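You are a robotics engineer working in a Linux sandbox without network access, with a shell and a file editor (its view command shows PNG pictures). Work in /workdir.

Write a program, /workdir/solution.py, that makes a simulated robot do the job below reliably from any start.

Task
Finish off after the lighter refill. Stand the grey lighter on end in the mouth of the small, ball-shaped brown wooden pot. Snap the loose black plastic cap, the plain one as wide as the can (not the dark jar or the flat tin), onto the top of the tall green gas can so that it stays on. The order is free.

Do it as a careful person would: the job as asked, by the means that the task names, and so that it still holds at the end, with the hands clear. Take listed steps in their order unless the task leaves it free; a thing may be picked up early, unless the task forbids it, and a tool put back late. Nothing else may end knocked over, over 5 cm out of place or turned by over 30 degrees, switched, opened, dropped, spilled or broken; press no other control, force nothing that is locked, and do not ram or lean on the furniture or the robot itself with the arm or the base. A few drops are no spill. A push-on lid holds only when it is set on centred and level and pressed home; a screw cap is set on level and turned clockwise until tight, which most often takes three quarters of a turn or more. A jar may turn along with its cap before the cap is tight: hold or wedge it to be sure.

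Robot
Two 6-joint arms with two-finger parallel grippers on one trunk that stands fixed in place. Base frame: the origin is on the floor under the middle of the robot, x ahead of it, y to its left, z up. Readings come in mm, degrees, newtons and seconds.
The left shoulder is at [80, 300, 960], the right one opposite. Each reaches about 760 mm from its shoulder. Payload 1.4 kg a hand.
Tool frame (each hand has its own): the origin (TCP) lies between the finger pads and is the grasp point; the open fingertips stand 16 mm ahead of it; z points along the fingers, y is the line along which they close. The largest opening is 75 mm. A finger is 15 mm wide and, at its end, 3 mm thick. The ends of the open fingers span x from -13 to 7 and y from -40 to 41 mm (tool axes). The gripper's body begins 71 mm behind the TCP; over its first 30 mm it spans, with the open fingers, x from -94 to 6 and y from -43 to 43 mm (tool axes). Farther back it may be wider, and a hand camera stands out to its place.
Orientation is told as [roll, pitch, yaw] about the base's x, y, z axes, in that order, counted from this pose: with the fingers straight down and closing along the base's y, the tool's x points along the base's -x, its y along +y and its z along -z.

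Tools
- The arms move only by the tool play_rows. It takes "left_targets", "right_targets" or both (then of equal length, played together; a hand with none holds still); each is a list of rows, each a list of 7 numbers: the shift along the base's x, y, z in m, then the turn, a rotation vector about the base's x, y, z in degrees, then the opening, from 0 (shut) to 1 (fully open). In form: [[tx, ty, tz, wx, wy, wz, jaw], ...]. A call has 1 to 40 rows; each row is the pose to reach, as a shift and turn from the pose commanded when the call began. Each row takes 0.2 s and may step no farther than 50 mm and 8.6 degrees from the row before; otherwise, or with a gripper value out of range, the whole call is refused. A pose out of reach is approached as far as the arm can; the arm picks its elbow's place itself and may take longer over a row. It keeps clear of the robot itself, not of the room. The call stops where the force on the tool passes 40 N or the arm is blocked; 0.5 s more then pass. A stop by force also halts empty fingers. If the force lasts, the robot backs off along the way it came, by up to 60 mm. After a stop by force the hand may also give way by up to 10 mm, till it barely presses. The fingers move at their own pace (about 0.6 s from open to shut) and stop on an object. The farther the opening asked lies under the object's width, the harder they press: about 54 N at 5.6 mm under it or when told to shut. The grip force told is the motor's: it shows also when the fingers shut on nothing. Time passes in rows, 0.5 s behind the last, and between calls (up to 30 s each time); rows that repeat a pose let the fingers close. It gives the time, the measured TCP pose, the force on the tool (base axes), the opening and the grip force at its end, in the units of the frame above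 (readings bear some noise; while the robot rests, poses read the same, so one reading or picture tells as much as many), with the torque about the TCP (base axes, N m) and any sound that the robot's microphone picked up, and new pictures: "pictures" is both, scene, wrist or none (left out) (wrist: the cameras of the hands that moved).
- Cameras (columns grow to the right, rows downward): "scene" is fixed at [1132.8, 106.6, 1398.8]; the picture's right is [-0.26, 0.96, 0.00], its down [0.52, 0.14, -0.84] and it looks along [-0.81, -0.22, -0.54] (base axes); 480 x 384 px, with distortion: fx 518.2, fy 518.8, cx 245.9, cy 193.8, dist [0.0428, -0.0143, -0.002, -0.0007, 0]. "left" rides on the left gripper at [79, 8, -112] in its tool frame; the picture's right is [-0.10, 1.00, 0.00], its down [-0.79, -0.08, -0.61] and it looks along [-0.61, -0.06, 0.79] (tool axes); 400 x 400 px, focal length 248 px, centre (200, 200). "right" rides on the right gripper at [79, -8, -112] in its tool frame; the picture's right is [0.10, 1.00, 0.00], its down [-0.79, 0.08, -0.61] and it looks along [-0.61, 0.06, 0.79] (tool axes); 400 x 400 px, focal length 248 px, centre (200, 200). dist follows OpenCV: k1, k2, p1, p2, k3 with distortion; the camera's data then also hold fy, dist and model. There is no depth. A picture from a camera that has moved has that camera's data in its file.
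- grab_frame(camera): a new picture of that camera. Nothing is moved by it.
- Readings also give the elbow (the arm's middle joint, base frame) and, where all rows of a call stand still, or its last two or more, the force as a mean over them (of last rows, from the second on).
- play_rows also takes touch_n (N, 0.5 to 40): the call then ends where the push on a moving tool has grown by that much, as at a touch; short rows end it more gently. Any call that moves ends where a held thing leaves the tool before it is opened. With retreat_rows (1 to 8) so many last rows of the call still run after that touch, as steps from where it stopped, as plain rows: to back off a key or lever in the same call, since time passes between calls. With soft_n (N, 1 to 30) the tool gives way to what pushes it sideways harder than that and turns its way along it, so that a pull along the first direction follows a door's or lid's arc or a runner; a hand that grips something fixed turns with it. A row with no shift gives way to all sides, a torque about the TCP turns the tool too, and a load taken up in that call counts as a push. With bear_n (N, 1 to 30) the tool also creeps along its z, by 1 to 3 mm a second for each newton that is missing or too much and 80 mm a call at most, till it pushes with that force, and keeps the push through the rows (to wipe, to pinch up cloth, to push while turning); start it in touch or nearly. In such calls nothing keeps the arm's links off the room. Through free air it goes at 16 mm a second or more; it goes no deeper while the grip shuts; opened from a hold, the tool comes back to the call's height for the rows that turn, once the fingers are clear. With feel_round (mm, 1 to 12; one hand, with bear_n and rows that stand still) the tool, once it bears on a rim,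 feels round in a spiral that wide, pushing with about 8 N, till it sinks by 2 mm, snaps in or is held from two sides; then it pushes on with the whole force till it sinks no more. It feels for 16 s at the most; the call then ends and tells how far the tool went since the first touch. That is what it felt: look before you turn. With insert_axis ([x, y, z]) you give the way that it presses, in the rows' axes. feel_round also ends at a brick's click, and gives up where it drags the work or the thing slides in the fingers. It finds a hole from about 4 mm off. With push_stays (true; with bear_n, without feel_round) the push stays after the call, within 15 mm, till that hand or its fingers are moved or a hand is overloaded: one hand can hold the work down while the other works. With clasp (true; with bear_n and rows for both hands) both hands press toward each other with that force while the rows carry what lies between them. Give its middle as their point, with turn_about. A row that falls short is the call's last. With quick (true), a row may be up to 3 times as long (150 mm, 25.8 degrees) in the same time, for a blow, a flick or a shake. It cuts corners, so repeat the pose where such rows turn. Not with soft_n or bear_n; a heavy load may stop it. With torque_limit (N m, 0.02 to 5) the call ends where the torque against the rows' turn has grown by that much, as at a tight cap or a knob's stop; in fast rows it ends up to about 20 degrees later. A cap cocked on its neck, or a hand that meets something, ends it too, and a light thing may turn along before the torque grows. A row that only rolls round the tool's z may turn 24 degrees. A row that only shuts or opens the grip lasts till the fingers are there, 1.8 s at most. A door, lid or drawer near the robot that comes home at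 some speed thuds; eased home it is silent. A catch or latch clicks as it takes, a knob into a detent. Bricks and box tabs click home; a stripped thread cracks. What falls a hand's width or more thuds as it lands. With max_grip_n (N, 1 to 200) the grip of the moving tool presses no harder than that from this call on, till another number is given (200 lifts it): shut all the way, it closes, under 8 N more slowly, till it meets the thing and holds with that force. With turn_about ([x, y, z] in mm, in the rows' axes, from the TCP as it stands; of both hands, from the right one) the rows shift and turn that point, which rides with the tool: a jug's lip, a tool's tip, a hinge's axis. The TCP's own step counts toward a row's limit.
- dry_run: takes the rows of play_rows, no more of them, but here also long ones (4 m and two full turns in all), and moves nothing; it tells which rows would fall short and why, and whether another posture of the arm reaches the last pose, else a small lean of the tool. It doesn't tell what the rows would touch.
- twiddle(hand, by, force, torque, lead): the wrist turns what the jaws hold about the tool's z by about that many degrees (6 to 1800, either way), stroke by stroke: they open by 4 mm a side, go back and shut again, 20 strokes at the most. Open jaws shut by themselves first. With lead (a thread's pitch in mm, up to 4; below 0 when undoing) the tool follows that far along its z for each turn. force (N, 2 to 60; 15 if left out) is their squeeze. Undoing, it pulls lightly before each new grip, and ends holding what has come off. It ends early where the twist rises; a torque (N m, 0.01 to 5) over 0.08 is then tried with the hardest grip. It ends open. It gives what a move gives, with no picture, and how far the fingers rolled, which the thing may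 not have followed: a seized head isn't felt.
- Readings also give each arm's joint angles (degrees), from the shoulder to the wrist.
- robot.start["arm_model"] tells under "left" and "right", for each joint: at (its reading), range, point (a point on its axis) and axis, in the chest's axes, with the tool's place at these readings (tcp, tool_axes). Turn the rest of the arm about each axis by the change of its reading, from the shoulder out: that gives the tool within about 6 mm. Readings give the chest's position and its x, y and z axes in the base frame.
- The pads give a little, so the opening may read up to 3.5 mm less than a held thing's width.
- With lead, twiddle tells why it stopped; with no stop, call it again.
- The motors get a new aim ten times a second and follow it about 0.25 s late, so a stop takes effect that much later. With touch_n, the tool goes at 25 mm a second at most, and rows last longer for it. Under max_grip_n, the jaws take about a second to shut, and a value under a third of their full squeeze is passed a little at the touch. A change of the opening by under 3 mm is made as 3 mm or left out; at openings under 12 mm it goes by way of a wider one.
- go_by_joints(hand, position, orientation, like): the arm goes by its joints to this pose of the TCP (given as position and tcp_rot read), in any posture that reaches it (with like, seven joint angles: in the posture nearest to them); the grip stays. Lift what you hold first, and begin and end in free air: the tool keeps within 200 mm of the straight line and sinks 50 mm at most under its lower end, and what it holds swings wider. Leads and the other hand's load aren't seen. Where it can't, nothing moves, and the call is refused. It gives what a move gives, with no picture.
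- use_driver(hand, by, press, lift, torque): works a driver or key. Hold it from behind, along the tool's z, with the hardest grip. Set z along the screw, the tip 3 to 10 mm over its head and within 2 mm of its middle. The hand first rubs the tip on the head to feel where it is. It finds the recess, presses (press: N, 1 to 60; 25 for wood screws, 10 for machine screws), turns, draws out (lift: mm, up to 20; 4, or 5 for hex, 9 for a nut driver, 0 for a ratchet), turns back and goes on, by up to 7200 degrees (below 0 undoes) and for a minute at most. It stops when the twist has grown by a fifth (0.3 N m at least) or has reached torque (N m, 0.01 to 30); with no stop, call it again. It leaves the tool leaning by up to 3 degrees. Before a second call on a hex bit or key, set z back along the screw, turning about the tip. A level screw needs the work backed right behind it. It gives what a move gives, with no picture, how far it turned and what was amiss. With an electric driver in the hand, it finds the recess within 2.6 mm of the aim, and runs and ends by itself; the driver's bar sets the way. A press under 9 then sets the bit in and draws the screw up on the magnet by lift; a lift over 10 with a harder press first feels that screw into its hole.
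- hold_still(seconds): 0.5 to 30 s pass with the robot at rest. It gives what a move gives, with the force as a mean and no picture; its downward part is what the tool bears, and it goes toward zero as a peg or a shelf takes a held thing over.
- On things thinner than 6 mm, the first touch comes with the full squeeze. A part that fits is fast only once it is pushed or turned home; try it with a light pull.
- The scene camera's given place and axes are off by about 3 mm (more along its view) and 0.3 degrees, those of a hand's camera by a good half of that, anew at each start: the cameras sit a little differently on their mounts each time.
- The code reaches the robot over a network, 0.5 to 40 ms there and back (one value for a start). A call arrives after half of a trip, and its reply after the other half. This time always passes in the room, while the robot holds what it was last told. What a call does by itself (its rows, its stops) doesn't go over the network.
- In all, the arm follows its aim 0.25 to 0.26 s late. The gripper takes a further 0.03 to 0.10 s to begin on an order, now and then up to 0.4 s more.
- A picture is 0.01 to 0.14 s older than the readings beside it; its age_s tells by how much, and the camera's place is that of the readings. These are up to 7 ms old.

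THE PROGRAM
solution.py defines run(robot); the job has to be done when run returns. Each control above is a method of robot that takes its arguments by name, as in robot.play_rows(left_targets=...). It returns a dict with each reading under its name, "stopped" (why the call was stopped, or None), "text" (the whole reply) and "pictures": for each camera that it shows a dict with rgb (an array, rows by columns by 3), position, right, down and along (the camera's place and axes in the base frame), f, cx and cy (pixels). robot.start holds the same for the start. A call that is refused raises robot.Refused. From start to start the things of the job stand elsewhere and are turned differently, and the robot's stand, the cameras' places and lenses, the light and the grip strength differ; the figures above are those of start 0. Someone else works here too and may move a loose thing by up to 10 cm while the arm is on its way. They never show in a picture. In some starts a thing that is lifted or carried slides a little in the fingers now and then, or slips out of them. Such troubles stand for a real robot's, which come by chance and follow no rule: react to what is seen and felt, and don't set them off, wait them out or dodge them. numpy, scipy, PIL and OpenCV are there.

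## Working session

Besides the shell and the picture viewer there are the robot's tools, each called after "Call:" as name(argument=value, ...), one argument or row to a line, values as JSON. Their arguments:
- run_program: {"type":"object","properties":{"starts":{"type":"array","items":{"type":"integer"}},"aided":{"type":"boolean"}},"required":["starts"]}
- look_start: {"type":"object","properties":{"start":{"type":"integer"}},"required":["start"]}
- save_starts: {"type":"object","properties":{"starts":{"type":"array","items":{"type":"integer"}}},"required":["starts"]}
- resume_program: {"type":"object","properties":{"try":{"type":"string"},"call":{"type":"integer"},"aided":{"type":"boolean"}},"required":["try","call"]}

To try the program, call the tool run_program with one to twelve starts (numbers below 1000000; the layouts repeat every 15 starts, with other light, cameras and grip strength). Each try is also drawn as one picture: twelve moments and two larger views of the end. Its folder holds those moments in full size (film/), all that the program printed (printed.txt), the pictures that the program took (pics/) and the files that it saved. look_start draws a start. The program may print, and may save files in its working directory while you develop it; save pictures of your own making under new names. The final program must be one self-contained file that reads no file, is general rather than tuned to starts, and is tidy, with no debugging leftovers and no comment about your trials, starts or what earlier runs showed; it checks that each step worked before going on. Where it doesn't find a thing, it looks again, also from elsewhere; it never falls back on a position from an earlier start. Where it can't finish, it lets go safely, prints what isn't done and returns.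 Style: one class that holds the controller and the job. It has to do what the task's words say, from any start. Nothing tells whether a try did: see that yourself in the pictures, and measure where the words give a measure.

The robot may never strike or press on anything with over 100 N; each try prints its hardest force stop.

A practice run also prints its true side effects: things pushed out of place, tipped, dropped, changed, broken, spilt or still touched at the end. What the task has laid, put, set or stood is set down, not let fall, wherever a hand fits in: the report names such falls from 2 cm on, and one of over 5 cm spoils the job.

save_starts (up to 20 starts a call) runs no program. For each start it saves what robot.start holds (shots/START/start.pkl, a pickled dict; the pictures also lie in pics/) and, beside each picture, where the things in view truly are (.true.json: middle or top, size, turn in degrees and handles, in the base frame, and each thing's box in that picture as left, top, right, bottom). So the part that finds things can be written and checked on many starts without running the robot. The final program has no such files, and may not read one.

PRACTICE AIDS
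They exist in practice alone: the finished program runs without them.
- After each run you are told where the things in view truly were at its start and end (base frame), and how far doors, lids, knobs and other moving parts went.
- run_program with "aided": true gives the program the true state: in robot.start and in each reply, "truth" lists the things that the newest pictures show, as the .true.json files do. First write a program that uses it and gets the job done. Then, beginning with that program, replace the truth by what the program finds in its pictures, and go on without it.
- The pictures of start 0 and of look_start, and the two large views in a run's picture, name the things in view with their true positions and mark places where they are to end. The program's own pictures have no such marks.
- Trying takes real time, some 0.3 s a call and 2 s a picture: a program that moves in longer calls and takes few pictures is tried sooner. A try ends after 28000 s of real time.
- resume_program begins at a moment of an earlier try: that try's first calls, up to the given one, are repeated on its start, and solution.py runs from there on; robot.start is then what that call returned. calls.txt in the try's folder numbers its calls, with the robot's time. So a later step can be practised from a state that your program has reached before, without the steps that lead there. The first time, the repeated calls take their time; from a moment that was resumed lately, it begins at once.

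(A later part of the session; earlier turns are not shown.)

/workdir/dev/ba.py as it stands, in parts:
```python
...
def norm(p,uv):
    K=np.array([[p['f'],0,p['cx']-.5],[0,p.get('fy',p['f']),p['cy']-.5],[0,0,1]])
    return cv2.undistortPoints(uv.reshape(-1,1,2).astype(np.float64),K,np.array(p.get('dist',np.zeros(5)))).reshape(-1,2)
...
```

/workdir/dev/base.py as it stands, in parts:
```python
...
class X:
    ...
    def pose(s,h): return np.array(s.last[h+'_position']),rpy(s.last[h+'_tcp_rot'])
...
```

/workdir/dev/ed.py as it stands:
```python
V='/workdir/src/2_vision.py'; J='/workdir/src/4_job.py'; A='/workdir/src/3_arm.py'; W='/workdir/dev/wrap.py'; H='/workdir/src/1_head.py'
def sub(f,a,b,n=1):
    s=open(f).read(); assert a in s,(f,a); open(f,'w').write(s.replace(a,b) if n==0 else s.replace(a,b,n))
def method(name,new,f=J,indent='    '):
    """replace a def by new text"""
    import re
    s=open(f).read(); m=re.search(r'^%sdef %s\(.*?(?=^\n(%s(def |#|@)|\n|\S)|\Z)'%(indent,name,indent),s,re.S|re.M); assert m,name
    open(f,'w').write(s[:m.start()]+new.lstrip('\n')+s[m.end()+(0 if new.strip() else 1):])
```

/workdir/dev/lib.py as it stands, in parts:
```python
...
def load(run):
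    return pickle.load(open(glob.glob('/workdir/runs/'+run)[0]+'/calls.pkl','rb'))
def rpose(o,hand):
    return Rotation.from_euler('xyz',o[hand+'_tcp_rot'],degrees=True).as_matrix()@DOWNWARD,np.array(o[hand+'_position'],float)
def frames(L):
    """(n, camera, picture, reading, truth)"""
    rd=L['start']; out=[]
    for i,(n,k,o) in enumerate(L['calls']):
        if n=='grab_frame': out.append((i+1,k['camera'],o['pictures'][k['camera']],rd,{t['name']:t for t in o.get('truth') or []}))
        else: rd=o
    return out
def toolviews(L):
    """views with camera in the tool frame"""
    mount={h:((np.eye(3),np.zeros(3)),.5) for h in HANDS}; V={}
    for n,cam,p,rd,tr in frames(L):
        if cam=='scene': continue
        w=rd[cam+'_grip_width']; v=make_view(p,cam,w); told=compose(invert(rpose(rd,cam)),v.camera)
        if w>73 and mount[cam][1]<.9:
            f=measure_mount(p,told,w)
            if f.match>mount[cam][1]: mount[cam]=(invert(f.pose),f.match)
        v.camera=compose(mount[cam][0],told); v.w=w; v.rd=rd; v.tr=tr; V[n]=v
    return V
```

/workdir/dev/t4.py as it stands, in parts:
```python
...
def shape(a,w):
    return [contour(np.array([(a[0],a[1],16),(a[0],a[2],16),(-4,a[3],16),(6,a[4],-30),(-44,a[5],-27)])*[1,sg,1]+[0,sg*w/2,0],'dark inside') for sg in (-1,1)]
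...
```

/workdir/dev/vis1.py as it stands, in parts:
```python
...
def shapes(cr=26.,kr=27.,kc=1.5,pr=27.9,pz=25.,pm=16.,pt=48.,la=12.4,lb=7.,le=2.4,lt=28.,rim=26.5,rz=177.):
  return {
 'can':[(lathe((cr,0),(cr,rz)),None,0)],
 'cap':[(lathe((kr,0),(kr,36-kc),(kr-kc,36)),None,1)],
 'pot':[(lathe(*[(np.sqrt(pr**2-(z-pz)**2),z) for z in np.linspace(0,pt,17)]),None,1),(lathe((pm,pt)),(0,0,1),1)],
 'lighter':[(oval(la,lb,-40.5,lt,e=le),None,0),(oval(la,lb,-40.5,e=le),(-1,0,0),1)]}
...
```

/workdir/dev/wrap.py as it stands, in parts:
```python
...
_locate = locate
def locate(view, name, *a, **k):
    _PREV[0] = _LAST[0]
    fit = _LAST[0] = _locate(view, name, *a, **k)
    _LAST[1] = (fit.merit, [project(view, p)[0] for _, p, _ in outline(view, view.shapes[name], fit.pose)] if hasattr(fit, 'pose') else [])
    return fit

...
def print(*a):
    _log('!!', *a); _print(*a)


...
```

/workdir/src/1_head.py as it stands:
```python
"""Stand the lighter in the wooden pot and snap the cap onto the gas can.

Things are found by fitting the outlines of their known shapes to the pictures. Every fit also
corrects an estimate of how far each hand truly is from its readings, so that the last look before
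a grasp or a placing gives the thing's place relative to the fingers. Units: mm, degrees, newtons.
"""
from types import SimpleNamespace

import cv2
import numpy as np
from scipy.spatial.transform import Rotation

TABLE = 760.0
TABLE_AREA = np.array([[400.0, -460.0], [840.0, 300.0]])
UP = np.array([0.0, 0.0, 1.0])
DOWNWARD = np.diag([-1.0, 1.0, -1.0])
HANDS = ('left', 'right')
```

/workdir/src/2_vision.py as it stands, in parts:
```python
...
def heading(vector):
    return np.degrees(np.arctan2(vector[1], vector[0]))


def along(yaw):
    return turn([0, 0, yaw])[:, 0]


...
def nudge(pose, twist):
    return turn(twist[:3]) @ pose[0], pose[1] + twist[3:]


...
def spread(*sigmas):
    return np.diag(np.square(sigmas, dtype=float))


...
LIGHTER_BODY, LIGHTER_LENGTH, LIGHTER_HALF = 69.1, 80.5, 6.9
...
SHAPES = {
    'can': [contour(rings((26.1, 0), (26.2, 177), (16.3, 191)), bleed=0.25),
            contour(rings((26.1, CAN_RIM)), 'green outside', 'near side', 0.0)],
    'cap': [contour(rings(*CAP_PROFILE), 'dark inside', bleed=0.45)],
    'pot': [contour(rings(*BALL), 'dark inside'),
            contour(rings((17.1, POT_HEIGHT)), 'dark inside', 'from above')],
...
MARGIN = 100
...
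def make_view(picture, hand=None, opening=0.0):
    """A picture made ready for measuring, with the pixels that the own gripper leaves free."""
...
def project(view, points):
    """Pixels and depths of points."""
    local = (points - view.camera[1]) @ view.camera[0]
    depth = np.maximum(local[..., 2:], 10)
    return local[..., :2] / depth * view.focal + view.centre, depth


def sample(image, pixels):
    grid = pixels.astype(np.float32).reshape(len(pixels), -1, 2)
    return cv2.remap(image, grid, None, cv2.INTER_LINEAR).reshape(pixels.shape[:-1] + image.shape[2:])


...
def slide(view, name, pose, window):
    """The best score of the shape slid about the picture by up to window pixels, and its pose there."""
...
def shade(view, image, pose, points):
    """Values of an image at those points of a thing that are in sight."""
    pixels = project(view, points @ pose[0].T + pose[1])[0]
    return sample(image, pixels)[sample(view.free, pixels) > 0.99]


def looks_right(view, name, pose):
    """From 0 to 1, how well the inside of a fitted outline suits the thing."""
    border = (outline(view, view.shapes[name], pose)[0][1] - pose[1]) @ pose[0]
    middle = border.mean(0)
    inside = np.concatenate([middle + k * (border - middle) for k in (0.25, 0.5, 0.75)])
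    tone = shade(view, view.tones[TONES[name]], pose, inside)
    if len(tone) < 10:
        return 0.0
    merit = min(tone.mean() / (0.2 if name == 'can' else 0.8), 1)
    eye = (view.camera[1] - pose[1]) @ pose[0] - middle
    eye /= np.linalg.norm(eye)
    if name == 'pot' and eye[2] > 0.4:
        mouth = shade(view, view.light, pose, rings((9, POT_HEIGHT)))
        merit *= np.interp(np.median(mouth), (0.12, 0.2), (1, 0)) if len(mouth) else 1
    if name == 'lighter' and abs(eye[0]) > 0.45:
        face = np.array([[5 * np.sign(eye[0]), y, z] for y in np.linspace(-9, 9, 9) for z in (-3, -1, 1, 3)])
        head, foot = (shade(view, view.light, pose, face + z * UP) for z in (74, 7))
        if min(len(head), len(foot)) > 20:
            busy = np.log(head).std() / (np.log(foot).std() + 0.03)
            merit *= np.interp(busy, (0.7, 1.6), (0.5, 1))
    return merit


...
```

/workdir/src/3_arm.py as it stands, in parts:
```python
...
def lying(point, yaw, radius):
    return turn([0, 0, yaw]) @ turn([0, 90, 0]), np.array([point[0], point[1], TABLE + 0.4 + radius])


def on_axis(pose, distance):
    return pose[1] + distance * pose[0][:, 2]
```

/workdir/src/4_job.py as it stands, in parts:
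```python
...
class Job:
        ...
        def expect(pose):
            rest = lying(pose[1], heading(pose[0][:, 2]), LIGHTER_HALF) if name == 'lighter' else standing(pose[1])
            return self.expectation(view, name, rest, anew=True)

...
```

Call:
run_program(
  starts=[15,17,18,20,25,28,29,31],
  aided=true,
)

```text
start 15: the program ran to its end; ended at 20 s after 15 calls; force stops 0; side effects: none; picture: runs/016_start15/film.png
truly, at the start (base frame, mm): pocket lighter middle [528.0, 45.0, 768.0], turned -85.0 degrees; small wooden pot middle [569.0, -249.0, 784.0], turned 132.0 degrees; butane can middle [549.0, 113.0, 857.0], turned -75.0 degrees; square file middle [483.0, 267.0, 763.0], turned -65.0 degrees; mechanical pencil middle [549.0, 219.0, 764.0], turned -48.0 degrees; steel micro spatula middle [515.0, 155.0, 762.0], turned 6.0 degrees; stubby screwdriver middle [612.0, 221.0, 770.0], turned 14.0 degrees; ballpoint pen middle [616.0, 215.0, 765.0], turned -94.0 degrees; thick filling nozzle middle [500.0, 78.0, 767.0], turned 0.0 degrees; clipper lever middle [654.0, 291.0, 767.0], turned to -0.0 degrees (shut 0.0, open 360.0); nail clipper middle [655.0, 293.0, 765.0], turned -109.0 degrees; brass spacer middle [668.0, 331.0, 764.0], turned 16.0 degrees; chewing gum pack middle [667.0, 234.0, 764.0], turned -39.0 degrees; splitter lead middle [630.0, 142.0, 764.0]; splitter socket middle [602.0, 97.0, 765.0], turned 82.0 degrees; splitter lead middle [638.0, 138.0, 764.0]
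truly, at the end (base frame, mm): pocket lighter middle [528.0, 45.0, 768.0], turned -85.0 degrees; small wooden pot middle [569.0, -249.0, 784.0], turned 132.0 degrees; butane can middle [549.0, 113.0, 857.0], turned -75.0 degrees; valve stem middle [549.0, 113.0, 959.0], slid to -0.0 (shut 0.0, open 2.0); thick filling nozzle middle [500.0, 78.0, 767.0], turned 0.0 degrees; paper tissue strip middle [530.0, 26.0, 761.0], its own corners [[477.0, -143.0, 760.0], [573.0, -143.0, 760.0], [595.0, 195.0, 771.0], [491.0, 179.0, 763.0]], 100% lying open; push pin middle [538.0, 3.0, 765.0], turned 76.0 degrees; spark wheel middle [567.0, 46.0, 768.0], turned to 0.0 degrees (shut 0.0, open 360.0); splitter socket middle [602.0, 97.0, 765.0], turned 82.0 degrees; splitter socket middle [615.0, 95.0, 765.0], turned 88.0 degrees; torch tail cap middle [715.0, 17.0, 872.0], turned -90.0 degrees; wrapped plaster middle [619.0, 40.0, 760.0], its own corners [[596.0, -1.0, 760.0], [661.0, 59.0, 760.0], [661.0, 59.0, 760.0], [581.0, 23.0, 761.0]], 100% lying open; mechanical pencil middle [549.0, 219.0, 764.0], turned -48.0 degrees; torch button middle [715.0, 4.0, 853.0], slid to -0.0 (shut 0.0, open 2.0); thin gold ring middle [633.0, 118.0, 762.0], turned 19.0 degrees; splitter lead middle [630.0, 142.0, 764.0]
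truly, parts that move: clipper lever turns from 0 (shut) to 360 (open) degrees: -0 at the start, -0 to -0 on the way, -0 at the end; spark wheel turns from 0 (shut) to 360 (open) degrees: 0 at the start, 0 to 0 on the way, 0 at the end; torch button slides from 0 (shut) to 2 (open) mm: -0 at the start, -0 to -0 on the way, -0 at the end; valve stem slides from 0 (shut) to 2 (open) mm: -0 at the start, -0 to -0 on the way, -0 at the end
t 19.9 calls 15 pics 8 cpu 6

start 17: the program ran to its end; ended at 5 s after 3 calls; force stops 0; side effects: none; picture: runs/016_start17/film.png
truly, at the start (base frame, mm): pocket lighter middle [478.0, -5.0, 768.0], turned -85.0 degrees; small wooden pot middle [581.0, -265.0, 784.0], turned 71.0 degrees; butane can middle [499.0, 63.0, 857.0], turned -75.0 degrees; square file middle [433.0, 217.0, 763.0], turned -65.0 degrees; mechanical pencil middle [499.0, 169.0, 764.0], turned -48.0 degrees; steel micro spatula middle [465.0, 105.0, 762.0], turned 6.0 degrees; push pin middle [488.0, -47.0, 765.0], turned 76.0 degrees; stubby screwdriver middle [562.0, 171.0, 770.0], turned 14.0 degrees; can cap middle [600.0, -100.0, 778.0], turned 0.0 degrees; ballpoint pen middle [566.0, 165.0, 765.0], turned -94.0 degrees; paper tissue strip middle [480.0, -24.0, 761.0], its own corners [[427.0, -193.0, 760.0], [523.0, -193.0, 760.0], [545.0, 145.0, 771.0], [441.0, 129.0, 763.0]], 100% lying open; clipper lever middle [604.0, 241.0, 767.0], turned to -0.0 degrees (shut 0.0, open 360.0); thick filling nozzle middle [450.0, 28.0, 767.0], turned 0.0 degrees; nail clipper middle [605.0, 243.0, 765.0], turned -109.0 degrees; brass spacer middle [618.0, 281.0, 764.0], turned 16.0 degrees; chewing gum pack middle [617.0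, 184.0, 764.0], turned -39.0 degrees
truly, at the end (base frame, mm): pocket lighter middle [478.0, -5.0, 768.0], turned -85.0 degrees; small wooden pot middle [581.0, -265.0, 784.0], turned 71.0 degrees; butane can middle [499.0, 63.0, 857.0], turned -75.0 degrees; square file middle [433.0, 217.0, 763.0], turned -65.0 degrees; push pin middle [488.0, -47.0, 765.0], turned 76.0 degrees; thick filling nozzle middle [450.0, 28.0, 767.0], turned 0.0 degrees; paper tissue strip middle [480.0, -24.0, 761.0], its own corners [[427.0, -193.0, 760.0], [523.0, -193.0, 760.0], [545.0, 145.0, 771.0], [441.0, 129.0, 763.0]], 100% lying open; mechanical pencil middle [499.0, 169.0, 764.0], turned -48.0 degrees; steel micro spatula middle [465.0, 105.0, 762.0], turned 6.0 degrees; splitter socket middle [552.0, 47.0, 765.0], turned 82.0 degrees; wrapped plaster middle [569.0, -10.0, 760.0], its own corners [[546.0, -51.0, 760.0], [611.0, 9.0, 760.0], [611.0, 9.0, 760.0], [531.0, -27.0, 761.0]], 100% lying open; stubby screwdriver middle [562.0, 171.0, 770.0], turned 14.0 degrees; torch tail cap middle [665.0, -33.0, 872.0], turned -90.0 degrees; can cap middle [600.0, -100.0, 778.0], turned 0.0 degrees; splitter socket middle [565.0, 45.0, 765.0], turned 88.0 degrees; ballpoint pen middle [566.0, 165.0, 765.0], turned -94.0 degrees
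truly, parts that move: clipper lever turns from 0 (shut) to 360 (open) degrees: -0 at the start, -0 to -0 on the way, -0 at the end; torch button slides from 0 (shut) to 2 (open) mm: -0 at the start, -0 to -0 on the way, -0 at the end
Traceback (most recent call last):
  File "solution.py", line 1195, in run
    job.run()
    ~~~~~~~^^
  File "solution.py", line 1207, in _run
    s.overlook('right', v, ['can'])
    ~~~~~~~~~~^^^^^^^^^^^^^^^^^^^^^
  File "solution.py", line 1174, in f
    return getattr(Job, name)(s, *a, **k)
           ~~~~~~~~~~~~~~~~~~^^^^^^^^^^^^
  File "solution.py", line 777, in overlook
    self.travel(hand, (attitude(*vantage[3:]), np.array(vantage[:3], float)), height=930)
    ~~~~~~~~~~~^^^^^^^^^^^^^^^^^^^^^^^^^^^^^^^^^^^^^^^^^^^^^^^^^^^^^^^^^^^^^^^^^^^^^^^^^^
  File "solution.py", line 612, in travel
    raise RuntimeError(f'the {hand} arm finds no free way')
RuntimeError: the right arm finds no free way

t 5.0 calls 3 pics 2 cpu 2

start 18: the program ran to its end; ended at 20 s after 15 calls; force stops 0; side effects: none; picture: runs/016_start18/film.png
truly, at the start (base frame, mm): pocket lighter middle [478.0, 45.0, 768.0], turned -85.0 degrees; small wooden pot middle [635.0, -175.0, 784.0], turned -178.0 degrees; butane can middle [499.0, 113.0, 857.0], turned -75.0 degrees; square file middle [433.0, 267.0, 763.0], turned -65.0 degrees; mechanical pencil middle [499.0, 219.0, 764.0], turned -48.0 degrees; steel micro spatula middle [465.0, 155.0, 762.0], turned 6.0 degrees; stubby screwdriver middle [562.0, 221.0, 770.0], turned 14.0 degrees; ballpoint pen middle [566.0, 215.0, 765.0], turned -94.0 degrees; clipper lever middle [604.0, 291.0, 767.0], turned to -0.0 degrees (shut 0.0, open 360.0); nail clipper middle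 [605.0, 293.0, 765.0], turned -109.0 degrees; brass spacer middle [618.0, 331.0, 764.0], turned 16.0 degrees; thick filling nozzle middle [450.0, 78.0, 767.0], turned 0.0 degrees; chewing gum pack middle [617.0, 234.0, 764.0], turned -39.0 degrees; splitter lead middle [580.0, 142.0, 764.0]; splitter lead middle [588.0, 138.0, 764.0]; splitter socket middle [552.0, 97.0, 765.0], turned 82.0 degrees
truly, at the end (base frame, mm): pocket lighter middle [478.0, 45.0, 768.0], turned -85.0 degrees; small wooden pot middle [635.0, -175.0, 784.0], turned -178.0 degrees; butane can middle [499.0, 113.0, 857.0], turned -75.0 degrees; valve stem middle [499.0, 113.0, 959.0], slid to -0.0 (shut 0.0, open 2.0); paper tissue strip middle [480.0, 26.0, 761.0], its own corners [[427.0, -143.0, 760.0], [523.0, -143.0, 760.0], [545.0, 195.0, 771.0], [441.0, 179.0, 763.0]], 100% lying open; push pin middle [488.0, 3.0, 765.0], turned 76.0 degrees; torch tail cap middle [665.0, 17.0, 872.0], turned -90.0 degrees; splitter socket middle [552.0, 97.0, 765.0], turned 82.0 degrees; splitter socket middle [565.0, 95.0, 765.0], turned 88.0 degrees; wrapped plaster middle [569.0, 40.0, 760.0], its own corners [[546.0, -1.0, 760.0], [611.0, 59.0, 760.0], [611.0, 59.0, 760.0], [531.0, 23.0, 761.0]], 100% lying open; can cap middle [600.0, -50.0, 778.0], turned 0.0 degrees; thin gold ring middle [583.0, 118.0, 762.0], turned 19.0 degrees; splitter lead middle [580.0, 142.0, 764.0]; mechanical pencil middle [499.0, 219.0, 764.0], turned -48.0 degrees; splitter lead middle [588.0, 138.0, 764.0]; gold cluster ring middle [599.0, 108.0, 763.0], turned 53.0 degrees
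truly, parts that move: clipper lever turns from 0 (shut) to 360 (open) degrees: -0 at the start, -0 to -0 on the way, -0 at the end; valve stem slides from 0 (shut) to 2 (open) mm: -0 at the start, -0 to -0 on the way, -0 at the end
t 19.8 calls 15 pics 8 cpu 5

start 20: the program ran to its end; ended at 5 s after 3 calls; force stops 0; side effects: none; picture: runs/016_start20/film.png
truly, at the start (base frame, mm): pocket lighter middle [478.0, 45.0, 768.0], turned -85.0 degrees; small wooden pot middle [723.0, -156.0, 784.0], turned -59.0 degrees; butane can middle [499.0, 113.0, 857.0], turned -75.0 degrees; square file middle [433.0, 267.0, 763.0], turned -65.0 degrees; mechanical pencil middle [499.0, 219.0, 764.0], turned -48.0 degrees; steel micro spatula middle [465.0, 155.0, 762.0], turned 6.0 degrees; stubby screwdriver middle [562.0, 221.0, 770.0], turned 14.0 degrees; ballpoint pen middle [566.0, 215.0, 765.0], turned -94.0 degrees; clipper lever middle [604.0, 291.0, 767.0], turned to -0.0 degrees (shut 0.0, open 360.0); nail clipper middle [605.0, 293.0, 765.0], turned -109.0 degrees; brass spacer middle [618.0, 331.0, 764.0], turned 16.0 degrees; thick filling nozzle middle [450.0, 78.0, 767.0], turned 0.0 degrees; chewing gum pack middle [617.0, 234.0, 764.0], turned -39.0 degrees; splitter lead middle [580.0, 142.0, 764.0]; splitter lead middle [588.0, 138.0, 764.0]; splitter socket middle [552.0, 97.0, 765.0], turned 82.0 degrees
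truly, at the end (base frame, mm): pocket lighter middle [478.0, 45.0, 768.0], turned -85.0 degrees; small wooden pot middle [723.0, -156.0, 784.0], turned -59.0 degrees; butane can middle [499.0, 113.0, 857.0], turned -75.0 degrees; square file middle [433.0, 267.0, 763.0], turned -65.0 degrees; mechanical pencil middle [499.0, 219.0, 764.0], turned -48.0 degrees; steel micro spatula middle [465.0, 155.0, 762.0], turned 6.0 degrees; stubby screwdriver middle [562.0, 221.0, 770.0], turned 14.0 degrees; ballpoint pen middle [566.0, 215.0, 765.0], turned -94.0 degrees; clipper lever middle [604.0, 291.0, 767.0], turned to -0.0 degrees (shut 0.0, open 360.0); nail clipper middle [605.0, 293.0, 765.0], turned -109.0 degrees; brass spacer middle [618.0, 331.0, 764.0], turned 16.0 degrees; push pin middle [488.0, 3.0, 765.0], turned 76.0 degrees; thick filling nozzle middle [450.0, 78.0, 767.0], turned 0.0 degrees; chewing gum pack middle [617.0, 234.0, 764.0], turned -39.0 degrees; paper tissue strip middle [480.0, 26.0, 761.0], its own corners [[427.0, -143.0, 760.0], [523.0, -143.0, 760.0], [545.0, 195.0, 771.0], [441.0, 179.0, 763.0]], 100% lying open; splitter lead middle [580.0, 142.0, 764.0]
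truly, parts that move: clipper lever turns from 0 (shut) to 360 (open) degrees: -0 at the start, -0 to -0 on the way, -0 at the end
Traceback (most recent call last):
  File "solution.py", line 1195, in run
    job.run()
    ~~~~~~~^^
  File "solution.py", line 1207, in _run
    s.overlook('right', v, ['can'])
    ~~~~~~~~~~^^^^^^^^^^^^^^^^^^^^^
  File "solution.py", line 1174, in f
    return getattr(Job, name)(s, *a, **k)
           ~~~~~~~~~~~~~~~~~~^^^^^^^^^^^^
  File "solution.py", line 777, in overlook
    self.travel(hand, (attitude(*vantage[3:]), np.array(vantage[:3], float)), height=930)
    ~~~~~~~~~~~^^^^^^^^^^^^^^^^^^^^^^^^^^^^^^^^^^^^^^^^^^^^^^^^^^^^^^^^^^^^^^^^^^^^^^^^^^
  File "solution.py", line 612, in travel
    raise RuntimeError(f'the {hand} arm finds no free way')
RuntimeError: the right arm finds no free way

t 4.8 calls 3 pics 2 cpu 2

start 25: the program ran to its end; ended at 5 s after 3 calls; force stops 0; side effects: none; picture: runs/016_start25/film.png
truly, at the start (base frame, mm): pocket lighter middle [478.0, 95.0, 768.0], turned -85.0 degrees; small wooden pot middle [570.0, -241.0, 784.0], turned -122.0 degrees; butane can middle [499.0, 163.0, 857.0], turned -75.0 degrees; square file middle [433.0, 317.0, 763.0], turned -65.0 degrees; mechanical pencil middle [499.0, 269.0, 764.0], turned -48.0 degrees; steel micro spatula middle [465.0, 205.0, 762.0], turned 6.0 degrees; stubby screwdriver middle [562.0, 271.0, 770.0], turned 14.0 degrees; ballpoint pen middle [566.0, 265.0, 765.0], turned -94.0 degrees; thick filling nozzle middle [450.0, 128.0, 767.0], turned 0.0 degrees; clipper lever middle [604.0, 341.0, 767.0], turned to -0.0 degrees (shut 0.0, open 360.0); splitter lead middle [580.0, 192.0, 764.0]; nail clipper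 middle [605.0, 343.0, 765.0], turned -109.0 degrees; splitter socket middle [552.0, 147.0, 765.0], turned 82.0 degrees; chewing gum pack middle [617.0, 284.0, 764.0], turned -39.0 degrees; splitter lead middle [588.0, 188.0, 764.0]; splitter socket middle [565.0, 145.0, 765.0], turned 88.0 degrees
truly, at the end (base frame, mm): pocket lighter middle [478.0, 95.0, 768.0], turned -85.0 degrees; small wooden pot middle [570.0, -241.0, 784.0], turned -122.0 degrees; butane can middle [499.0, 163.0, 857.0], turned -75.0 degrees; square file middle [433.0, 317.0, 763.0], turned -65.0 degrees; mechanical pencil middle [499.0, 269.0, 764.0], turned -48.0 degrees; steel micro spatula middle [465.0, 205.0, 762.0], turned 6.0 degrees; stubby screwdriver middle [562.0, 271.0, 770.0], turned 14.0 degrees; ballpoint pen middle [566.0, 265.0, 765.0], turned -94.0 degrees; thick filling nozzle middle [450.0, 128.0, 767.0], turned 0.0 degrees; clipper lever middle [604.0, 341.0, 767.0], turned to -0.0 degrees (shut 0.0, open 360.0); splitter lead middle [580.0, 192.0, 764.0]; nail clipper middle [605.0, 343.0, 765.0], turned -109.0 degrees; splitter socket middle [552.0, 147.0, 765.0], turned 82.0 degrees; chewing gum pack middle [617.0, 284.0, 764.0], turned -39.0 degrees; splitter lead middle [588.0, 188.0, 764.0]; splitter socket middle [565.0, 145.0, 765.0], turned 88.0 degrees
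truly, parts that move: clipper lever turns from 0 (shut) to 360 (open) degrees: -0 at the start, -0 to -0 on the way, -0 at the end
Traceback (most recent call last):
  File "solution.py", line 1195, in run
    job.run()
    ~~~~~~~^^
  File "solution.py", line 1207, in _run
    s.overlook('right', v, ['can'])
    ~~~~~~~~~~^^^^^^^^^^^^^^^^^^^^^
  File "solution.py", line 1174, in f
    return getattr(Job, name)(s, *a, **k)
           ~~~~~~~~~~~~~~~~~~^^^^^^^^^^^^
  File "solution.py", line 777, in overlook
    self.travel(hand, (attitude(*vantage[3:]), np.array(vantage[:3], float)), height=930)
    ~~~~~~~~~~~^^^^^^^^^^^^^^^^^^^^^^^^^^^^^^^^^^^^^^^^^^^^^^^^^^^^^^^^^^^^^^^^^^^^^^^^^^
  File "solution.py", line 612, in travel
    raise RuntimeError(f'the {hand} arm finds no free way')
RuntimeError: the right arm finds no free way

t 4.8 calls 3 pics 2 cpu 2

start 28: the program ran to its end; ended at 5 s after 3 calls; force stops 0; side effects: none; picture: runs/016_start28/film.png
truly, at the start (base frame, mm): pocket lighter middle [528.0, 95.0, 768.0], turned -85.0 degrees; small wooden pot middle [636.0, -224.0, 784.0], turned 173.0 degrees; butane can middle [549.0, 163.0, 857.0], turned -75.0 degrees; square file middle [483.0, 317.0, 763.0], turned -65.0 degrees; steel micro spatula middle [515.0, 205.0, 762.0], turned 6.0 degrees; mechanical pencil middle [549.0, 269.0, 764.0], turned -48.0 degrees; stubby screwdriver middle [612.0, 271.0, 770.0], turned 14.0 degrees; thick filling nozzle middle [500.0, 128.0, 767.0], turned 0.0 degrees; ballpoint pen middle [616.0, 265.0, 765.0], turned -94.0 degrees; splitter lead middle [630.0, 192.0, 764.0]; paper tissue strip middle [530.0, 76.0, 761.0], its own corners [[477.0, -93.0, 760.0], [573.0, -93.0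, 760.0], [595.0, 245.0, 771.0], [491.0, 229.0, 763.0]], 100% lying open; splitter socket middle [602.0, 147.0, 765.0], turned 82.0 degrees; clipper lever middle [654.0, 341.0, 767.0], turned to -0.0 degrees (shut 0.0, open 360.0); nail clipper middle [655.0, 343.0, 765.0], turned -109.0 degrees; splitter lead middle [638.0, 188.0, 764.0]; splitter socket middle [615.0, 145.0, 765.0], turned 88.0 degrees
truly, at the end (base frame, mm): pocket lighter middle [528.0, 95.0, 768.0], turned -85.0 degrees; small wooden pot middle [636.0, -224.0, 784.0], turned 173.0 degrees; butane can middle [549.0, 163.0, 857.0], turned -75.0 degrees; square file middle [483.0, 317.0, 763.0], turned -65.0 degrees; steel micro spatula middle [515.0, 205.0, 762.0], turned 6.0 degrees; mechanical pencil middle [549.0, 269.0, 764.0], turned -48.0 degrees; stubby screwdriver middle [612.0, 271.0, 770.0], turned 14.0 degrees; thick filling nozzle middle [500.0, 128.0, 767.0], turned 0.0 degrees; ballpoint pen middle [616.0, 265.0, 765.0], turned -94.0 degrees; splitter lead middle [630.0, 192.0, 764.0]; paper tissue strip middle [530.0, 76.0, 761.0], its own corners [[477.0, -93.0, 760.0], [573.0, -93.0, 760.0], [595.0, 245.0, 771.0], [491.0, 229.0, 763.0]], 100% lying open; splitter socket middle [602.0, 147.0, 765.0], turned 82.0 degrees; clipper lever middle [654.0, 341.0, 767.0], turned to -0.0 degrees (shut 0.0, open 360.0); nail clipper middle [655.0, 343.0, 765.0], turned -109.0 degrees; splitter lead middle [638.0, 188.0, 764.0]; push pin middle [538.0, 53.0, 765.0], turned 76.0 degrees
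truly, parts that move: clipper lever turns from 0 (shut) to 360 (open) degrees: -0 at the start, -0 to -0 on the way, -0 at the end
Traceback (most recent call last):
  File "solution.py", line 1195, in run
    job.run()
    ~~~~~~~^^
  File "solution.py", line 1207, in _run
    s.overlook('right', v, ['can'])
    ~~~~~~~~~~^^^^^^^^^^^^^^^^^^^^^
  File "solution.py", line 1174, in f
    return getattr(Job, name)(s, *a, **k)
           ~~~~~~~~~~~~~~~~~~^^^^^^^^^^^^
  File "solution.py", line 777, in overlook
    self.travel(hand, (attitude(*vantage[3:]), np.array(vantage[:3], float)), height=930)
    ~~~~~~~~~~~^^^^^^^^^^^^^^^^^^^^^^^^^^^^^^^^^^^^^^^^^^^^^^^^^^^^^^^^^^^^^^^^^^^^^^^^^^
  File "solution.py", line 613, in travel
    self.move(hand, *best[1])
    ~~~~~~~~~^^^^^^^^^^^^^^^^
  File "solution.py", line 551, in move
    raise RuntimeError(f'the {hand} arm cannot reach')
RuntimeError: the right arm cannot reach

t 5.0 calls 3 pics 2 cpu 2

start 29: the program ran to its end; ended at 5 s after 3 calls; force stops 0; side effects: none; picture: runs/016_start29/film.png
truly, at the start (base frame, mm): pocket lighter middle [478.0, -5.0, 768.0], turned -85.0 degrees; small wooden pot middle [590.0, -236.0, 784.0], turned -103.0 degrees; butane can middle [499.0, 63.0, 857.0], turned -75.0 degrees; square file middle [433.0, 217.0, 763.0], turned -65.0 degrees; mechanical pencil middle [499.0, 169.0, 764.0], turned -48.0 degrees; steel micro spatula middle [465.0, 105.0, 762.0], turned 6.0 degrees; stubby screwdriver middle [562.0, 171.0, 770.0], turned 14.0 degrees; push pin middle [488.0, -47.0, 765.0], turned 76.0 degrees; can cap middle [600.0, -100.0, 778.0], turned 0.0 degrees; ballpoint pen middle [566.0, 165.0, 765.0], turned -94.0 degrees; paper tissue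 strip middle [480.0, -24.0, 761.0], its own corners [[427.0, -193.0, 760.0], [523.0, -193.0, 760.0], [545.0, 145.0, 771.0], [441.0, 129.0, 763.0]], 100% lying open; clipper lever middle [604.0, 241.0, 767.0], turned to -0.0 degrees (shut 0.0, open 360.0); nail clipper middle [605.0, 243.0, 765.0], turned -109.0 degrees; brass spacer middle [618.0, 281.0, 764.0], turned 16.0 degrees; chewing gum pack middle [617.0, 184.0, 764.0], turned -39.0 degrees; wrapped plaster middle [569.0, -10.0, 760.0], its own corners [[546.0, -51.0, 760.0], [611.0, 9.0, 760.0], [611.0, 9.0, 760.0], [531.0, -27.0, 761.0]], 100% lying open
truly, at the end (base frame, mm): pocket lighter middle [478.0, -5.0, 768.0], turned -85.0 degrees; small wooden pot middle [590.0, -236.0, 784.0], turned -103.0 degrees; butane can middle [499.0, 63.0, 857.0], turned -75.0 degrees; square file middle [433.0, 217.0, 763.0], turned -65.0 degrees; push pin middle [488.0, -47.0, 765.0], turned 76.0 degrees; thick filling nozzle middle [450.0, 28.0, 767.0], turned 0.0 degrees; paper tissue strip middle [480.0, -24.0, 761.0], its own corners [[427.0, -193.0, 760.0], [523.0, -193.0, 760.0], [545.0, 145.0, 771.0], [441.0, 129.0, 763.0]], 100% lying open; mechanical pencil middle [499.0, 169.0, 764.0], turned -48.0 degrees; steel micro spatula middle [465.0, 105.0, 762.0], turned 6.0 degrees; stubby screwdriver middle [562.0, 171.0, 770.0], turned 14.0 degrees; splitter socket middle [552.0, 47.0, 765.0], turned 82.0 degrees; torch tail cap middle [665.0, -33.0, 872.0], turned -90.0 degrees; wrapped plaster middle [569.0, -10.0, 760.0], its own corners [[546.0, -51.0, 760.0], [611.0, 9.0, 760.0], [611.0, 9.0, 760.0], [531.0, -27.0, 761.0]], 100% lying open; can cap middle [600.0, -100.0, 778.0], turned 0.0 degrees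; splitter socket middle [565.0, 45.0, 765.0], turned 88.0 degrees; ballpoint pen middle [566.0, 165.0, 765.0], turned -94.0 degrees
truly, parts that move: clipper lever turns from 0 (shut) to 360 (open) degrees: -0 at the start, -0 to -0 on the way, -0 at the end; torch button slides from 0 (shut) to 2 (open) mm: -0 at the start, -0 to -0 on the way, -0 at the end
Traceback (most recent call last):
  File "solution.py", line 1195, in run
    job.run()
    ~~~~~~~^^
  File "solution.py", line 1207, in _run
    s.overlook('right', v, ['can'])
    ~~~~~~~~~~^^^^^^^^^^^^^^^^^^^^^
  File "solution.py", line 1174, in f
    return getattr(Job, name)(s, *a, **k)
           ~~~~~~~~~~~~~~~~~~^^^^^^^^^^^^
  File "solution.py", line 777, in overlook
    self.travel(hand, (attitude(*vantage[3:]), np.array(vantage[:3], float)), height=930)
    ~~~~~~~~~~~^^^^^^^^^^^^^^^^^^^^^^^^^^^^^^^^^^^^^^^^^^^^^^^^^^^^^^^^^^^^^^^^^^^^^^^^^^
  File "solution.py", line 612, in travel
    raise RuntimeError(f'the {hand} arm finds no free way')
RuntimeError: the right arm finds no free way

t 5.1 calls 3 pics 2 cpu 2

start 31: the program ran to its end; ended at 5 s after 3 calls; force stops 0; side effects: none; picture: runs/016_start31/film.png
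truly, at the start (base frame, mm): pocket lighter middle [478.0, 45.0, 768.0], turned -85.0 degrees; small wooden pot middle [586.0, -285.0, 784.0], turned -130.0 degrees; butane can middle [499.0, 113.0, 857.0], turned -75.0 degrees; square file middle [433.0, 267.0, 763.0], turned -65.0 degrees; mechanical pencil middle [499.0, 219.0, 764.0], turned -48.0 degrees; steel micro spatula middle [465.0, 155.0, 762.0], turned 6.0 degrees; stubby screwdriver middle [562.0, 221.0, 770.0], turned 14.0 degrees; ballpoint pen middle [566.0, 215.0, 765.0], turned -94.0 degrees; clipper lever middle [604.0, 291.0, 767.0], turned to -0.0 degrees (shut 0.0, open 360.0); nail clipper middle [605.0, 293.0, 765.0], turned -109.0 degrees; brass spacer middle [618.0, 331.0, 764.0], turned 16.0 degrees; thick filling nozzle middle [450.0, 78.0, 767.0], turned 0.0 degrees; chewing gum pack middle [617.0, 234.0, 764.0], turned -39.0 degrees; splitter lead middle [580.0, 142.0, 764.0]; splitter lead middle [588.0, 138.0, 764.0]; splitter socket middle [552.0, 97.0, 765.0], turned 82.0 degrees
truly, at the end (base frame, mm): pocket lighter middle [478.0, 45.0, 768.0], turned -85.0 degrees; small wooden pot middle [586.0, -285.0, 784.0], turned -130.0 degrees; butane can middle [499.0, 113.0, 857.0], turned -75.0 degrees; square file middle [433.0, 267.0, 763.0], turned -65.0 degrees; mechanical pencil middle [499.0, 219.0, 764.0], turned -48.0 degrees; steel micro spatula middle [465.0, 155.0, 762.0], turned 6.0 degrees; stubby screwdriver middle [562.0, 221.0, 770.0], turned 14.0 degrees; ballpoint pen middle [566.0, 215.0, 765.0], turned -94.0 degrees; clipper lever middle [604.0, 291.0, 767.0], turned to -0.0 degrees (shut 0.0, open 360.0); nail clipper middle [605.0, 293.0, 765.0],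 turned -109.0 degrees; brass spacer middle [618.0, 331.0, 764.0], turned 16.0 degrees; push pin middle [488.0, 3.0, 765.0], turned 76.0 degrees; thick filling nozzle middle [450.0, 78.0, 767.0], turned 0.0 degrees; chewing gum pack middle [617.0, 234.0, 764.0], turned -39.0 degrees; paper tissue strip middle [480.0, 26.0, 761.0], its own corners [[427.0, -143.0, 760.0], [523.0, -143.0, 760.0], [545.0, 195.0, 771.0], [441.0, 179.0, 763.0]], 100% lying open; splitter lead middle [580.0, 142.0, 764.0]
truly, parts that move: clipper lever turns from 0 (shut) to 360 (open) degrees: -0 at the start, -0 to -0 on the way, -0 at the end
Traceback (most recent call last):
  File "solution.py", line 1195, in run
    job.run()
    ~~~~~~~^^
  File "solution.py", line 1207, in _run
    s.overlook('right', v, ['can'])
    ~~~~~~~~~~^^^^^^^^^^^^^^^^^^^^^
  File "solution.py", line 1174, in f
    return getattr(Job, name)(s, *a, **k)
           ~~~~~~~~~~~~~~~~~~^^^^^^^^^^^^
  File "solution.py", line 777, in overlook
    self.travel(hand, (attitude(*vantage[3:]), np.array(vantage[:3], float)), height=930)
    ~~~~~~~~~~~^^^^^^^^^^^^^^^^^^^^^^^^^^^^^^^^^^^^^^^^^^^^^^^^^^^^^^^^^^^^^^^^^^^^^^^^^^
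  File "solution.py", line 612, in travel
    raise RuntimeError(f'the {hand} arm finds no free way')
RuntimeError: the right arm finds no free way

t 5.1 calls 3 pics 2 cpu 2
```

```bash
cd /workdir/dev; cat > lg2.py <<'EOF'
from lib import *
# dataset: (view, true pose fitted) incl. new runs
D=pickle.load(open('lg.pkl','rb'))
for d in sorted(glob.glob('/workdir/runs/01[2-6]_start*')):
    L=pickle.load(open(d+'/calls.pkl','rb'))
    for n,cam,p,rd,tr in frames(L):
        t=tr.get('pocket lighter')
        if cam=='scene' or not t or rd[cam+'_grip_width']<70 or rd[cam+'_position'][2]<990 or t['centre'][2]>770: continue
        view=make_view(p,cam,75)
        yaw=t['yaw']+90; pose=lying(np.array(t['centre'])-40*along(yaw),yaw,LIGHTER_HALF)
        rng=np.random.default_rng(0)
        gs=[nudge(pose,rng.normal(size=6)*[0,0,4,10,10,5]) for i in range(30)]
        f=locate(view,'lighter',gs,30,lambda p:SimpleNamespace(pose=p,covariance=spread(2,2,5,10,10,10)))
        if f.merit>.45 and f.shown>.8: D.append(dict(st=d[-9:],tag=n,cam=cam,p=p,pose=f.pose,match=f.match,merit=f.merit))
pickle.dump(D,open('lg2.pkl','wb')); print(len(D))
def flip(p): return p[0]@np.diag([1,-1,-1.]),on_axis(p,LIGHTER_BODY)
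def feats(view,pose):
    eye=(view.camera[1]-pose[1])@pose[0]
    def patch(zs,x):
        P=np.array([[[x*np.sign(eye[0]),y,z] for y in np.linspace(-10,10,11)] for z in zs])
        px=project(view,P@pose[0].T+pose[1])[0]
        return np.log(sample(view.light,px)+1e-3) if (sample(view.free,px)>.99).mean()>.95 else None
    head,foot,body=patch((71,73,75,77),3),patch((-2,-4,-6,-8),3),patch((8,12,16,54,58,62),5)
    if head is None or body is None: return None
    b=body.mean(0)
    f=lambda a: (np.nan,)*3 if a is None else (np.ptp(a,axis=1).mean(),abs((a-a[:,::-1])).mean(),np.ptp(a-b,axis=1).mean())
    return np.r_[f(head),f(foot),np.ptp(b),(body-b).std()]
ims=[]
for d in D:
    view=make_view(d['p'],d['cam'],75); print(d['st'],d['tag'],'%.2f'%d['match'],feats(view,d['pose']))
EOF
python3 lg2.py
```

```text
55
0 over1 0.77 [1.06 0.7  0.79 0.56 0.28 0.45 0.37 0.04]
0 over2 0.55 [1.02 0.58 0.76 0.38 0.13 0.63 0.37 0.06]
0 L130 0.66 [1.03 0.38 0.91 0.93 0.4  0.86 0.23 0.05]
0 lover 0.87 None
1 over1 0.69 None
1 over2 0.83 [1.48 0.73 1.28 0.21 0.09 0.31 0.34 0.04]
1 L130 0.76 [0.91 0.29 0.89 0.74 0.2  0.72 0.19 0.05]
1 lover 0.91 [0.43 0.26 0.35 0.37 0.2  0.43 0.16 0.12]
10 over1 0.59 None
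10 over2 0.79 [1.27 0.76 1.05 0.26 0.14 0.31 0.34 0.03]
10 L130 0.75 [1.19 0.44 1.12 0.62 0.24 0.57 0.17 0.05]
10 lover 0.95 [0.55 0.27 0.42 0.35 0.16 0.43 0.18 0.11]
13 over1 0.89 [1.54 0.91 1.19  nan  nan  nan 0.43 0.05]
13 over2 0.90 None
13 L130 0.75 [1.46 0.48 1.36 0.93 0.4  0.87 0.22 0.06]
13 lover 0.91 [0.29 0.11 0.18 0.58 0.33 0.7  0.17 0.1 ]
14 over1 0.94 [1.68 0.93 1.46 0.37 0.17 0.43 0.39 0.05]
14 over2 0.85 [1.68 0.76 1.48  nan  nan  nan 0.35 0.06]
14 L130 0.86 [1.12 0.34 1.06 0.83 0.26 0.78 0.2  0.06]
14 lover 0.87 [0.34 0.21 0.33 0.35 0.2  0.4  0.15 0.09]
2 over1 0.88 [1.67 0.94 1.36 0.38 0.16 0.47 0.43 0.06]
2 over2 0.70 [0.22 0.07 0.81  nan  nan  nan 0.72 0.23]
2 L130 0.89 [1.16 0.37 1.08 1.05 0.3  1.   0.29 0.07]
2 lover 0.84 [0.46 0.28 0.37 0.31 0.16 0.34 0.15 0.12]
5 over1 0.65 None
5 over2 0.82 [1.73 0.8  1.53 0.21 0.07 0.36 0.36 0.03]
5 L130 0.90 [1.18 0.34 1.12  nan  nan  nan 0.24 0.05]
5 lover 0.82 [0.5  0.21 0.44 0.31 0.14 0.41 0.15 0.12]
7 over1 0.62 [1.21 0.76 0.75  nan  nan  nan 0.56 0.09]
7 over2 0.83 [1.38 0.72 1.16 0.21 0.09 0.35 0.37 0.04]
7 L130 0.78 [0.89 0.29 0.85 0.65 0.21 0.63 0.21 0.05]
7 lover 0.92 [0.29 0.14 0.26 0.34 0.18 0.45 0.19 0.09]
12_start4 3 0.89 [1.63 0.82 1.39 0.21 0.09 0.39 0.4  0.05]
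13_start4 3 0.88 [1.6  0.85 1.37 0.21 0.09 0.37 0.38 0.04]
14_start4 3 0.85 [1.6  0.77 1.35 0.19 0.08 0.38 0.42 0.04]
14_start4 6 0.90 [0.62 0.3  0.52 0.33 0.18 0.44 0.18 0.12]
14_start4 44 0.75 [1.03 0.33 0.79  nan  nan  nan 0.26 0.11]
15_start4 3 0.87 [1.66 0.85 1.42 0.21 0.09 0.39 0.4  0.04]
15_start4 6 0.94 [0.62 0.34 0.48 0.36 0.21 0.45 0.17 0.12]
15_start4 31 0.78 [0.99 0.42 0.77  nan  nan  nan 0.26 0.1 ]
15_start4 45 0.91 [1.72 0.87 1.39 0.23 0.08 0.46 0.52 0.09]
15_start4 51 0.91 [1.51 0.68 1.27  nan  nan  nan 0.42 0.1 ]
6_start15 3 0.76 [0.96 0.45 0.83 0.73 0.27 0.67 0.25 0.06]
6_start15 12 0.90 [0.4  0.16 0.32 0.45 0.23 0.53 0.15 0.11]
6_start15 14 0.88 [0.71 0.24 0.52 0.38 0.13 0.62 0.26 0.11]
6_start17 3 0.90 [1.4  0.59 1.23 0.35 0.05 0.53 0.34 0.06]
6_start18 3 0.89 [1.46 0.69 1.3  0.42 0.12 0.49 0.32 0.04]
6_start18 5 0.81 [1.69 0.69 1.55 0.24 0.07 0.36 0.28 0.05]
6_start18 7 0.91 [1.61 0.96 1.35 0.41 0.23 0.44 0.39 0.03]
6_start18 12 0.96 [0.7  0.24 0.58 0.38 0.19 0.55 0.23 0.11]
6_start18 14 0.85 [1.23 0.43 0.98  nan  nan  nan 0.35 0.12]
6_start20 3 0.83 [1.11 0.51 0.95 0.28 0.09 0.38 0.3  0.04]
6_start25 3 0.81 None
6_start29 3 0.92 [1.22 0.51 1.06 0.38 0.08 0.48 0.29 0.06]
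6_start31 3 0.88 [1.16 0.55 1.01 0.31 0.13 0.36 0.3  0.04]
```

```bash
cd /workdir/dev; python3 - <<'EOF'
from ed import *
s=open(V).read()
a=s.index("    if name == 'lighter' and abs(eye[0]) > 0.45:"); b=s.index("    return merit\n",a)
s=s[:a]+s[b:]
s=s.replace("def locate(",'''def end_for_end(pose):
    """The lighter's pose with its body in the same place and its head at the other end."""
    return pose[0] * [1, -1, -1], on_axis(pose, LIGHTER_BODY)


def headness(view, pose):
    """The lighter's head has a black lever on one side and a bright shield on the other: how lopsided it looks."""
    top = np.sign((view.camera[1] - pose[1]) @ pose[0][:, 0])
    face = np.array([[3 * top, y, z] for z in (71, 73, 75, 77) for y in np.linspace(-10, 10, 10)])
    light = np.log(shade(view, view.light, pose, face))
    return abs(light.reshape(4, 10) - light.reshape(4, 10)[:, ::-1]).mean() if len(light) == len(face) else 0.0


def locate(''')
open(V,'w').write(s)
method('locate','''
def locate(view, name, guesses, window, expect, judge=lambda pose: 1.0):
    """The best fit of a thing from the most promising guessed poses; expect gives a guess its prior."""
    def rated(pose):
        prior = expect(pose)
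        fit = fit_outline(view, view.shapes[name], pose, prior.pose, prior.covariance)
        fit.prior = prior
        fit.merit = fit.match * looks_right(view, name, fit.pose) * np.interp(fit.shown, (0.15, 0.4), (0, 1))
        fit.merit *= np.interp(fit.surprise, (3.5, 7), (1, 0.4)) * judge(fit.pose)
        return fit

    ranked = []
    for pose in guesses:
        pixels, depth = project(view, SHAPES[name][0].points[::14] @ pose[0].T + pose[1])
        beyond = np.maximum(-pixels, pixels - view.free.shape[::-1]).max(1)
        if depth.min() > 15 and beyond.min() < 0:
            pixel_window = int(np.clip(window * view.focal[0] / depth.mean(), 4, MARGIN // 2))
            ranked.append(slide(view, name, pose, pixel_window // 2 * 2))
    ranked.sort(key=lambda entry: -entry[0])
    fits, tried = [], []
    for _, pose in ranked:
        if len(fits) < max(12, len(guesses) // 100) and sum(np.linalg.norm(pose[1] - place) < 25 for place in tried) < 4:
            tried.append(pose[1])
            fits.append(rated(pose))
    if name == 'lighter' and len(guesses) > 100:
        for fit in sorted(fits, key=lambda fit: -fit.match)[:8]:
            fits += [rated((pose[0], on_axis(pose, z))) for pose in (fit.pose, end_for_end(fit.pose)) for z in (-8, 0, 8)]
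    return max(fits, key=lambda fit: fit.merit, default=SimpleNamespace(merit=0.0, shown=0.0))
''',V,'')
EOF
cat > lg3.py <<'EOF'
from lib import *
import time
D=pickle.load(open('lg2.pkl','rb'))
_fo=fit_outline; F=[]
def fit_outline(*a):
    f=_fo(*a); F.append(f); return f
def job(d):
    view=make_view(d['p'],d['cam'],75); F.clear()
    # level the camera with the known pose
    view.camera=(view.camera[0],view.camera[1]+[0,0,767.3-on_axis(d['pose'],35)[2]]); T=on_axis(d['pose'],35)*[1,1,0]
    spots=np.stack(np.meshgrid(*(np.arange(low+20,high,45) for low,high in TABLE_AREA.T)),2).reshape(-1,2)
    spots=spots[np.hypot(*(spots-view.camera[1][:2]).T)<430]
    g=[lying(s,y,LIGHTER_HALF) for s in spots for y in range(0,360,10)]
    def judge(p):
        h,f=headness(view,p),headness(view,end_for_end(p))
        return np.interp(h-.5*f,(0,.3),(.4,1))
    t=time.process_time()
    locate(view,'lighter',g,28,lambda p:SimpleNamespace(pose=lying(p[1],heading(p[0][:,2]),LIGHTER_HALF),covariance=spread(2,2,15,60,60,5)),judge)
    R={'true':[],'rev':[],'false':[]}
    for f in F:
        k='false' if np.hypot(*(on_axis(f.pose,35)-T)[:2])>22 else 'true' if f.pose[0][:,2]@d['pose'][0][:,2]>0 else 'rev'
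        R[k].append((f.merit,f.match,headness(view,f.pose),*on_axis(f.pose,35)[:2]))
    return f"{d['st']} {d['tag']} {d['cam']} {d['match']:.2f} "+' '.join(f"{k} {np.array(max(v,default=(0,)))[:3 if k!='false' else 5]}" for k,v in R.items())+f' {time.process_time()-t:.1f}s'
from multiprocessing import Pool
print('\n'.join(Pool(2).map(job,D)))
EOF
OMP_NUM_THREADS=1 OPENBLAS_NUM_THREADS=1 python3 lg3.py
```

```text
0 over1 right 0.77 true [0] rev [0] false [0] 2.6s
0 over2 right 0.55 true [0] rev [0] false [0] 2.6s
0 L130 right 0.66 true [0] rev [0] false [0] 2.6s
0 lover left 0.87 true [0] rev [0] false [0] 1.6s
1 over1 right 0.69 true [0] rev [0] false [0] 2.7s
1 over2 right 0.83 true [0] rev [0] false [0] 2.2s
1 L130 right 0.76 true [0] rev [0] false [0] 2.2s
1 lover left 0.91 true [0] rev [0] false [0] 2.2s
10 over1 right 0.59 true [0] rev [0] false [0] 2.4s
10 over2 right 0.79 true [0] rev [0] false [0] 2.9s
10 L130 right 0.75 true [0] rev [0] false [0] 2.0s
10 lover left 0.95 true [0] rev [0] false [0] 1.5s
13 over1 right 0.89 true [0] rev [0] false [0] 2.3s
13 over2 right 0.90 true [0] rev [0] false [0] 4.0s
13 L130 right 0.75 true [0] rev [0] false [0] 2.9s
13 lover left 0.91 true [0] rev [0] false [0] 1.2s
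14 over1 right 0.94 true [0] rev [0] false [0] 1.9s
14 over2 right 0.85 true [0] rev [0] false [0] 2.0s
14 L130 right 0.86 true [0] rev [0] false [0] 2.2s
14 lover left 0.87 true [0] rev [0] false [0] 1.9s
2 over1 right 0.88 true [0] rev [0] false [0] 2.6s
2 over2 right 0.70 true [0] rev [0] false [0] 4.1s
2 L130 right 0.89 true [0] rev [0] false [0] 3.1s
2 lover left 0.84 true [0] rev [0] false [0] 1.3s
5 over1 right 0.65 true [0] rev [0] false [0] 2.0s
5 over2 right 0.82 true [0] rev [0] false [0] 2.0s
5 L130 right 0.90 true [0] rev [0] false [0] 2.1s
5 lover left 0.82 true [0] rev [0] false [0] 1.5s
7 over1 right 0.62 true [0] rev [0] false [0] 2.2s
7 over2 right 0.83 true [0] rev [0] false [0] 2.5s
7 L130 right 0.78 true [0] rev [0] false [0] 2.2s
7 lover left 0.92 true [0] rev [0] false [0] 1.5s
12_start4 3 right 0.89 true [0] rev [0] false [0] 2.1s
13_start4 3 right 0.88 true [0] rev [0] false [0] 2.2s
14_start4 3 right 0.85 true [0] rev [0] false [0] 2.2s
14_start4 6 left 0.90 true [0] rev [0] false [0] 1.5s
14_start4 44 left 0.75 true [0] rev [0] false [0] 1.9s
15_start4 3 right 0.87 true [0] rev [0] false [0] 2.6s
15_start4 6 left 0.94 true [0] rev [0] false [0] 1.9s
15_start4 31 left 0.78 true [0] rev [0] false [0] 2.1s
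15_start4 45 right 0.91 true [0] rev [0] false [0] 2.2s
15_start4 51 right 0.91 true [0] rev [0] false [0] 1.8s
6_start15 3 right 0.76 true [0] rev [0] false [0] 2.8s
6_start15 12 left 0.90 true [0] rev [0] false [0] 1.6s
6_start15 14 left 0.88 true [0] rev [0] false [0] 1.7s
6_start17 3 right 0.90 true [0] rev [0] false [0] 1.8s
6_start18 3 right 0.89 true [0] rev [0] false [0] 1.7s
6_start18 5 right 0.81 true [0] rev [0] false [0] 1.7s
6_start18 7 right 0.91 true [0] rev [0] false [0] 1.9s
6_start18 12 left 0.96 true [0] rev [0] false [0] 1.6s
6_start18 14 left 0.85 true [0] rev [0] false [0] 2.4s
6_start20 3 right 0.83 true [0] rev [0] false [0] 2.8s
6_start25 3 right 0.81 true [0] rev [0] false [0] 2.4s
6_start29 3 right 0.92 true [0] rev [0] false [0] 2.7s
6_start31 3 right 0.88 true [0] rev [0] false [0] 3.1s
```

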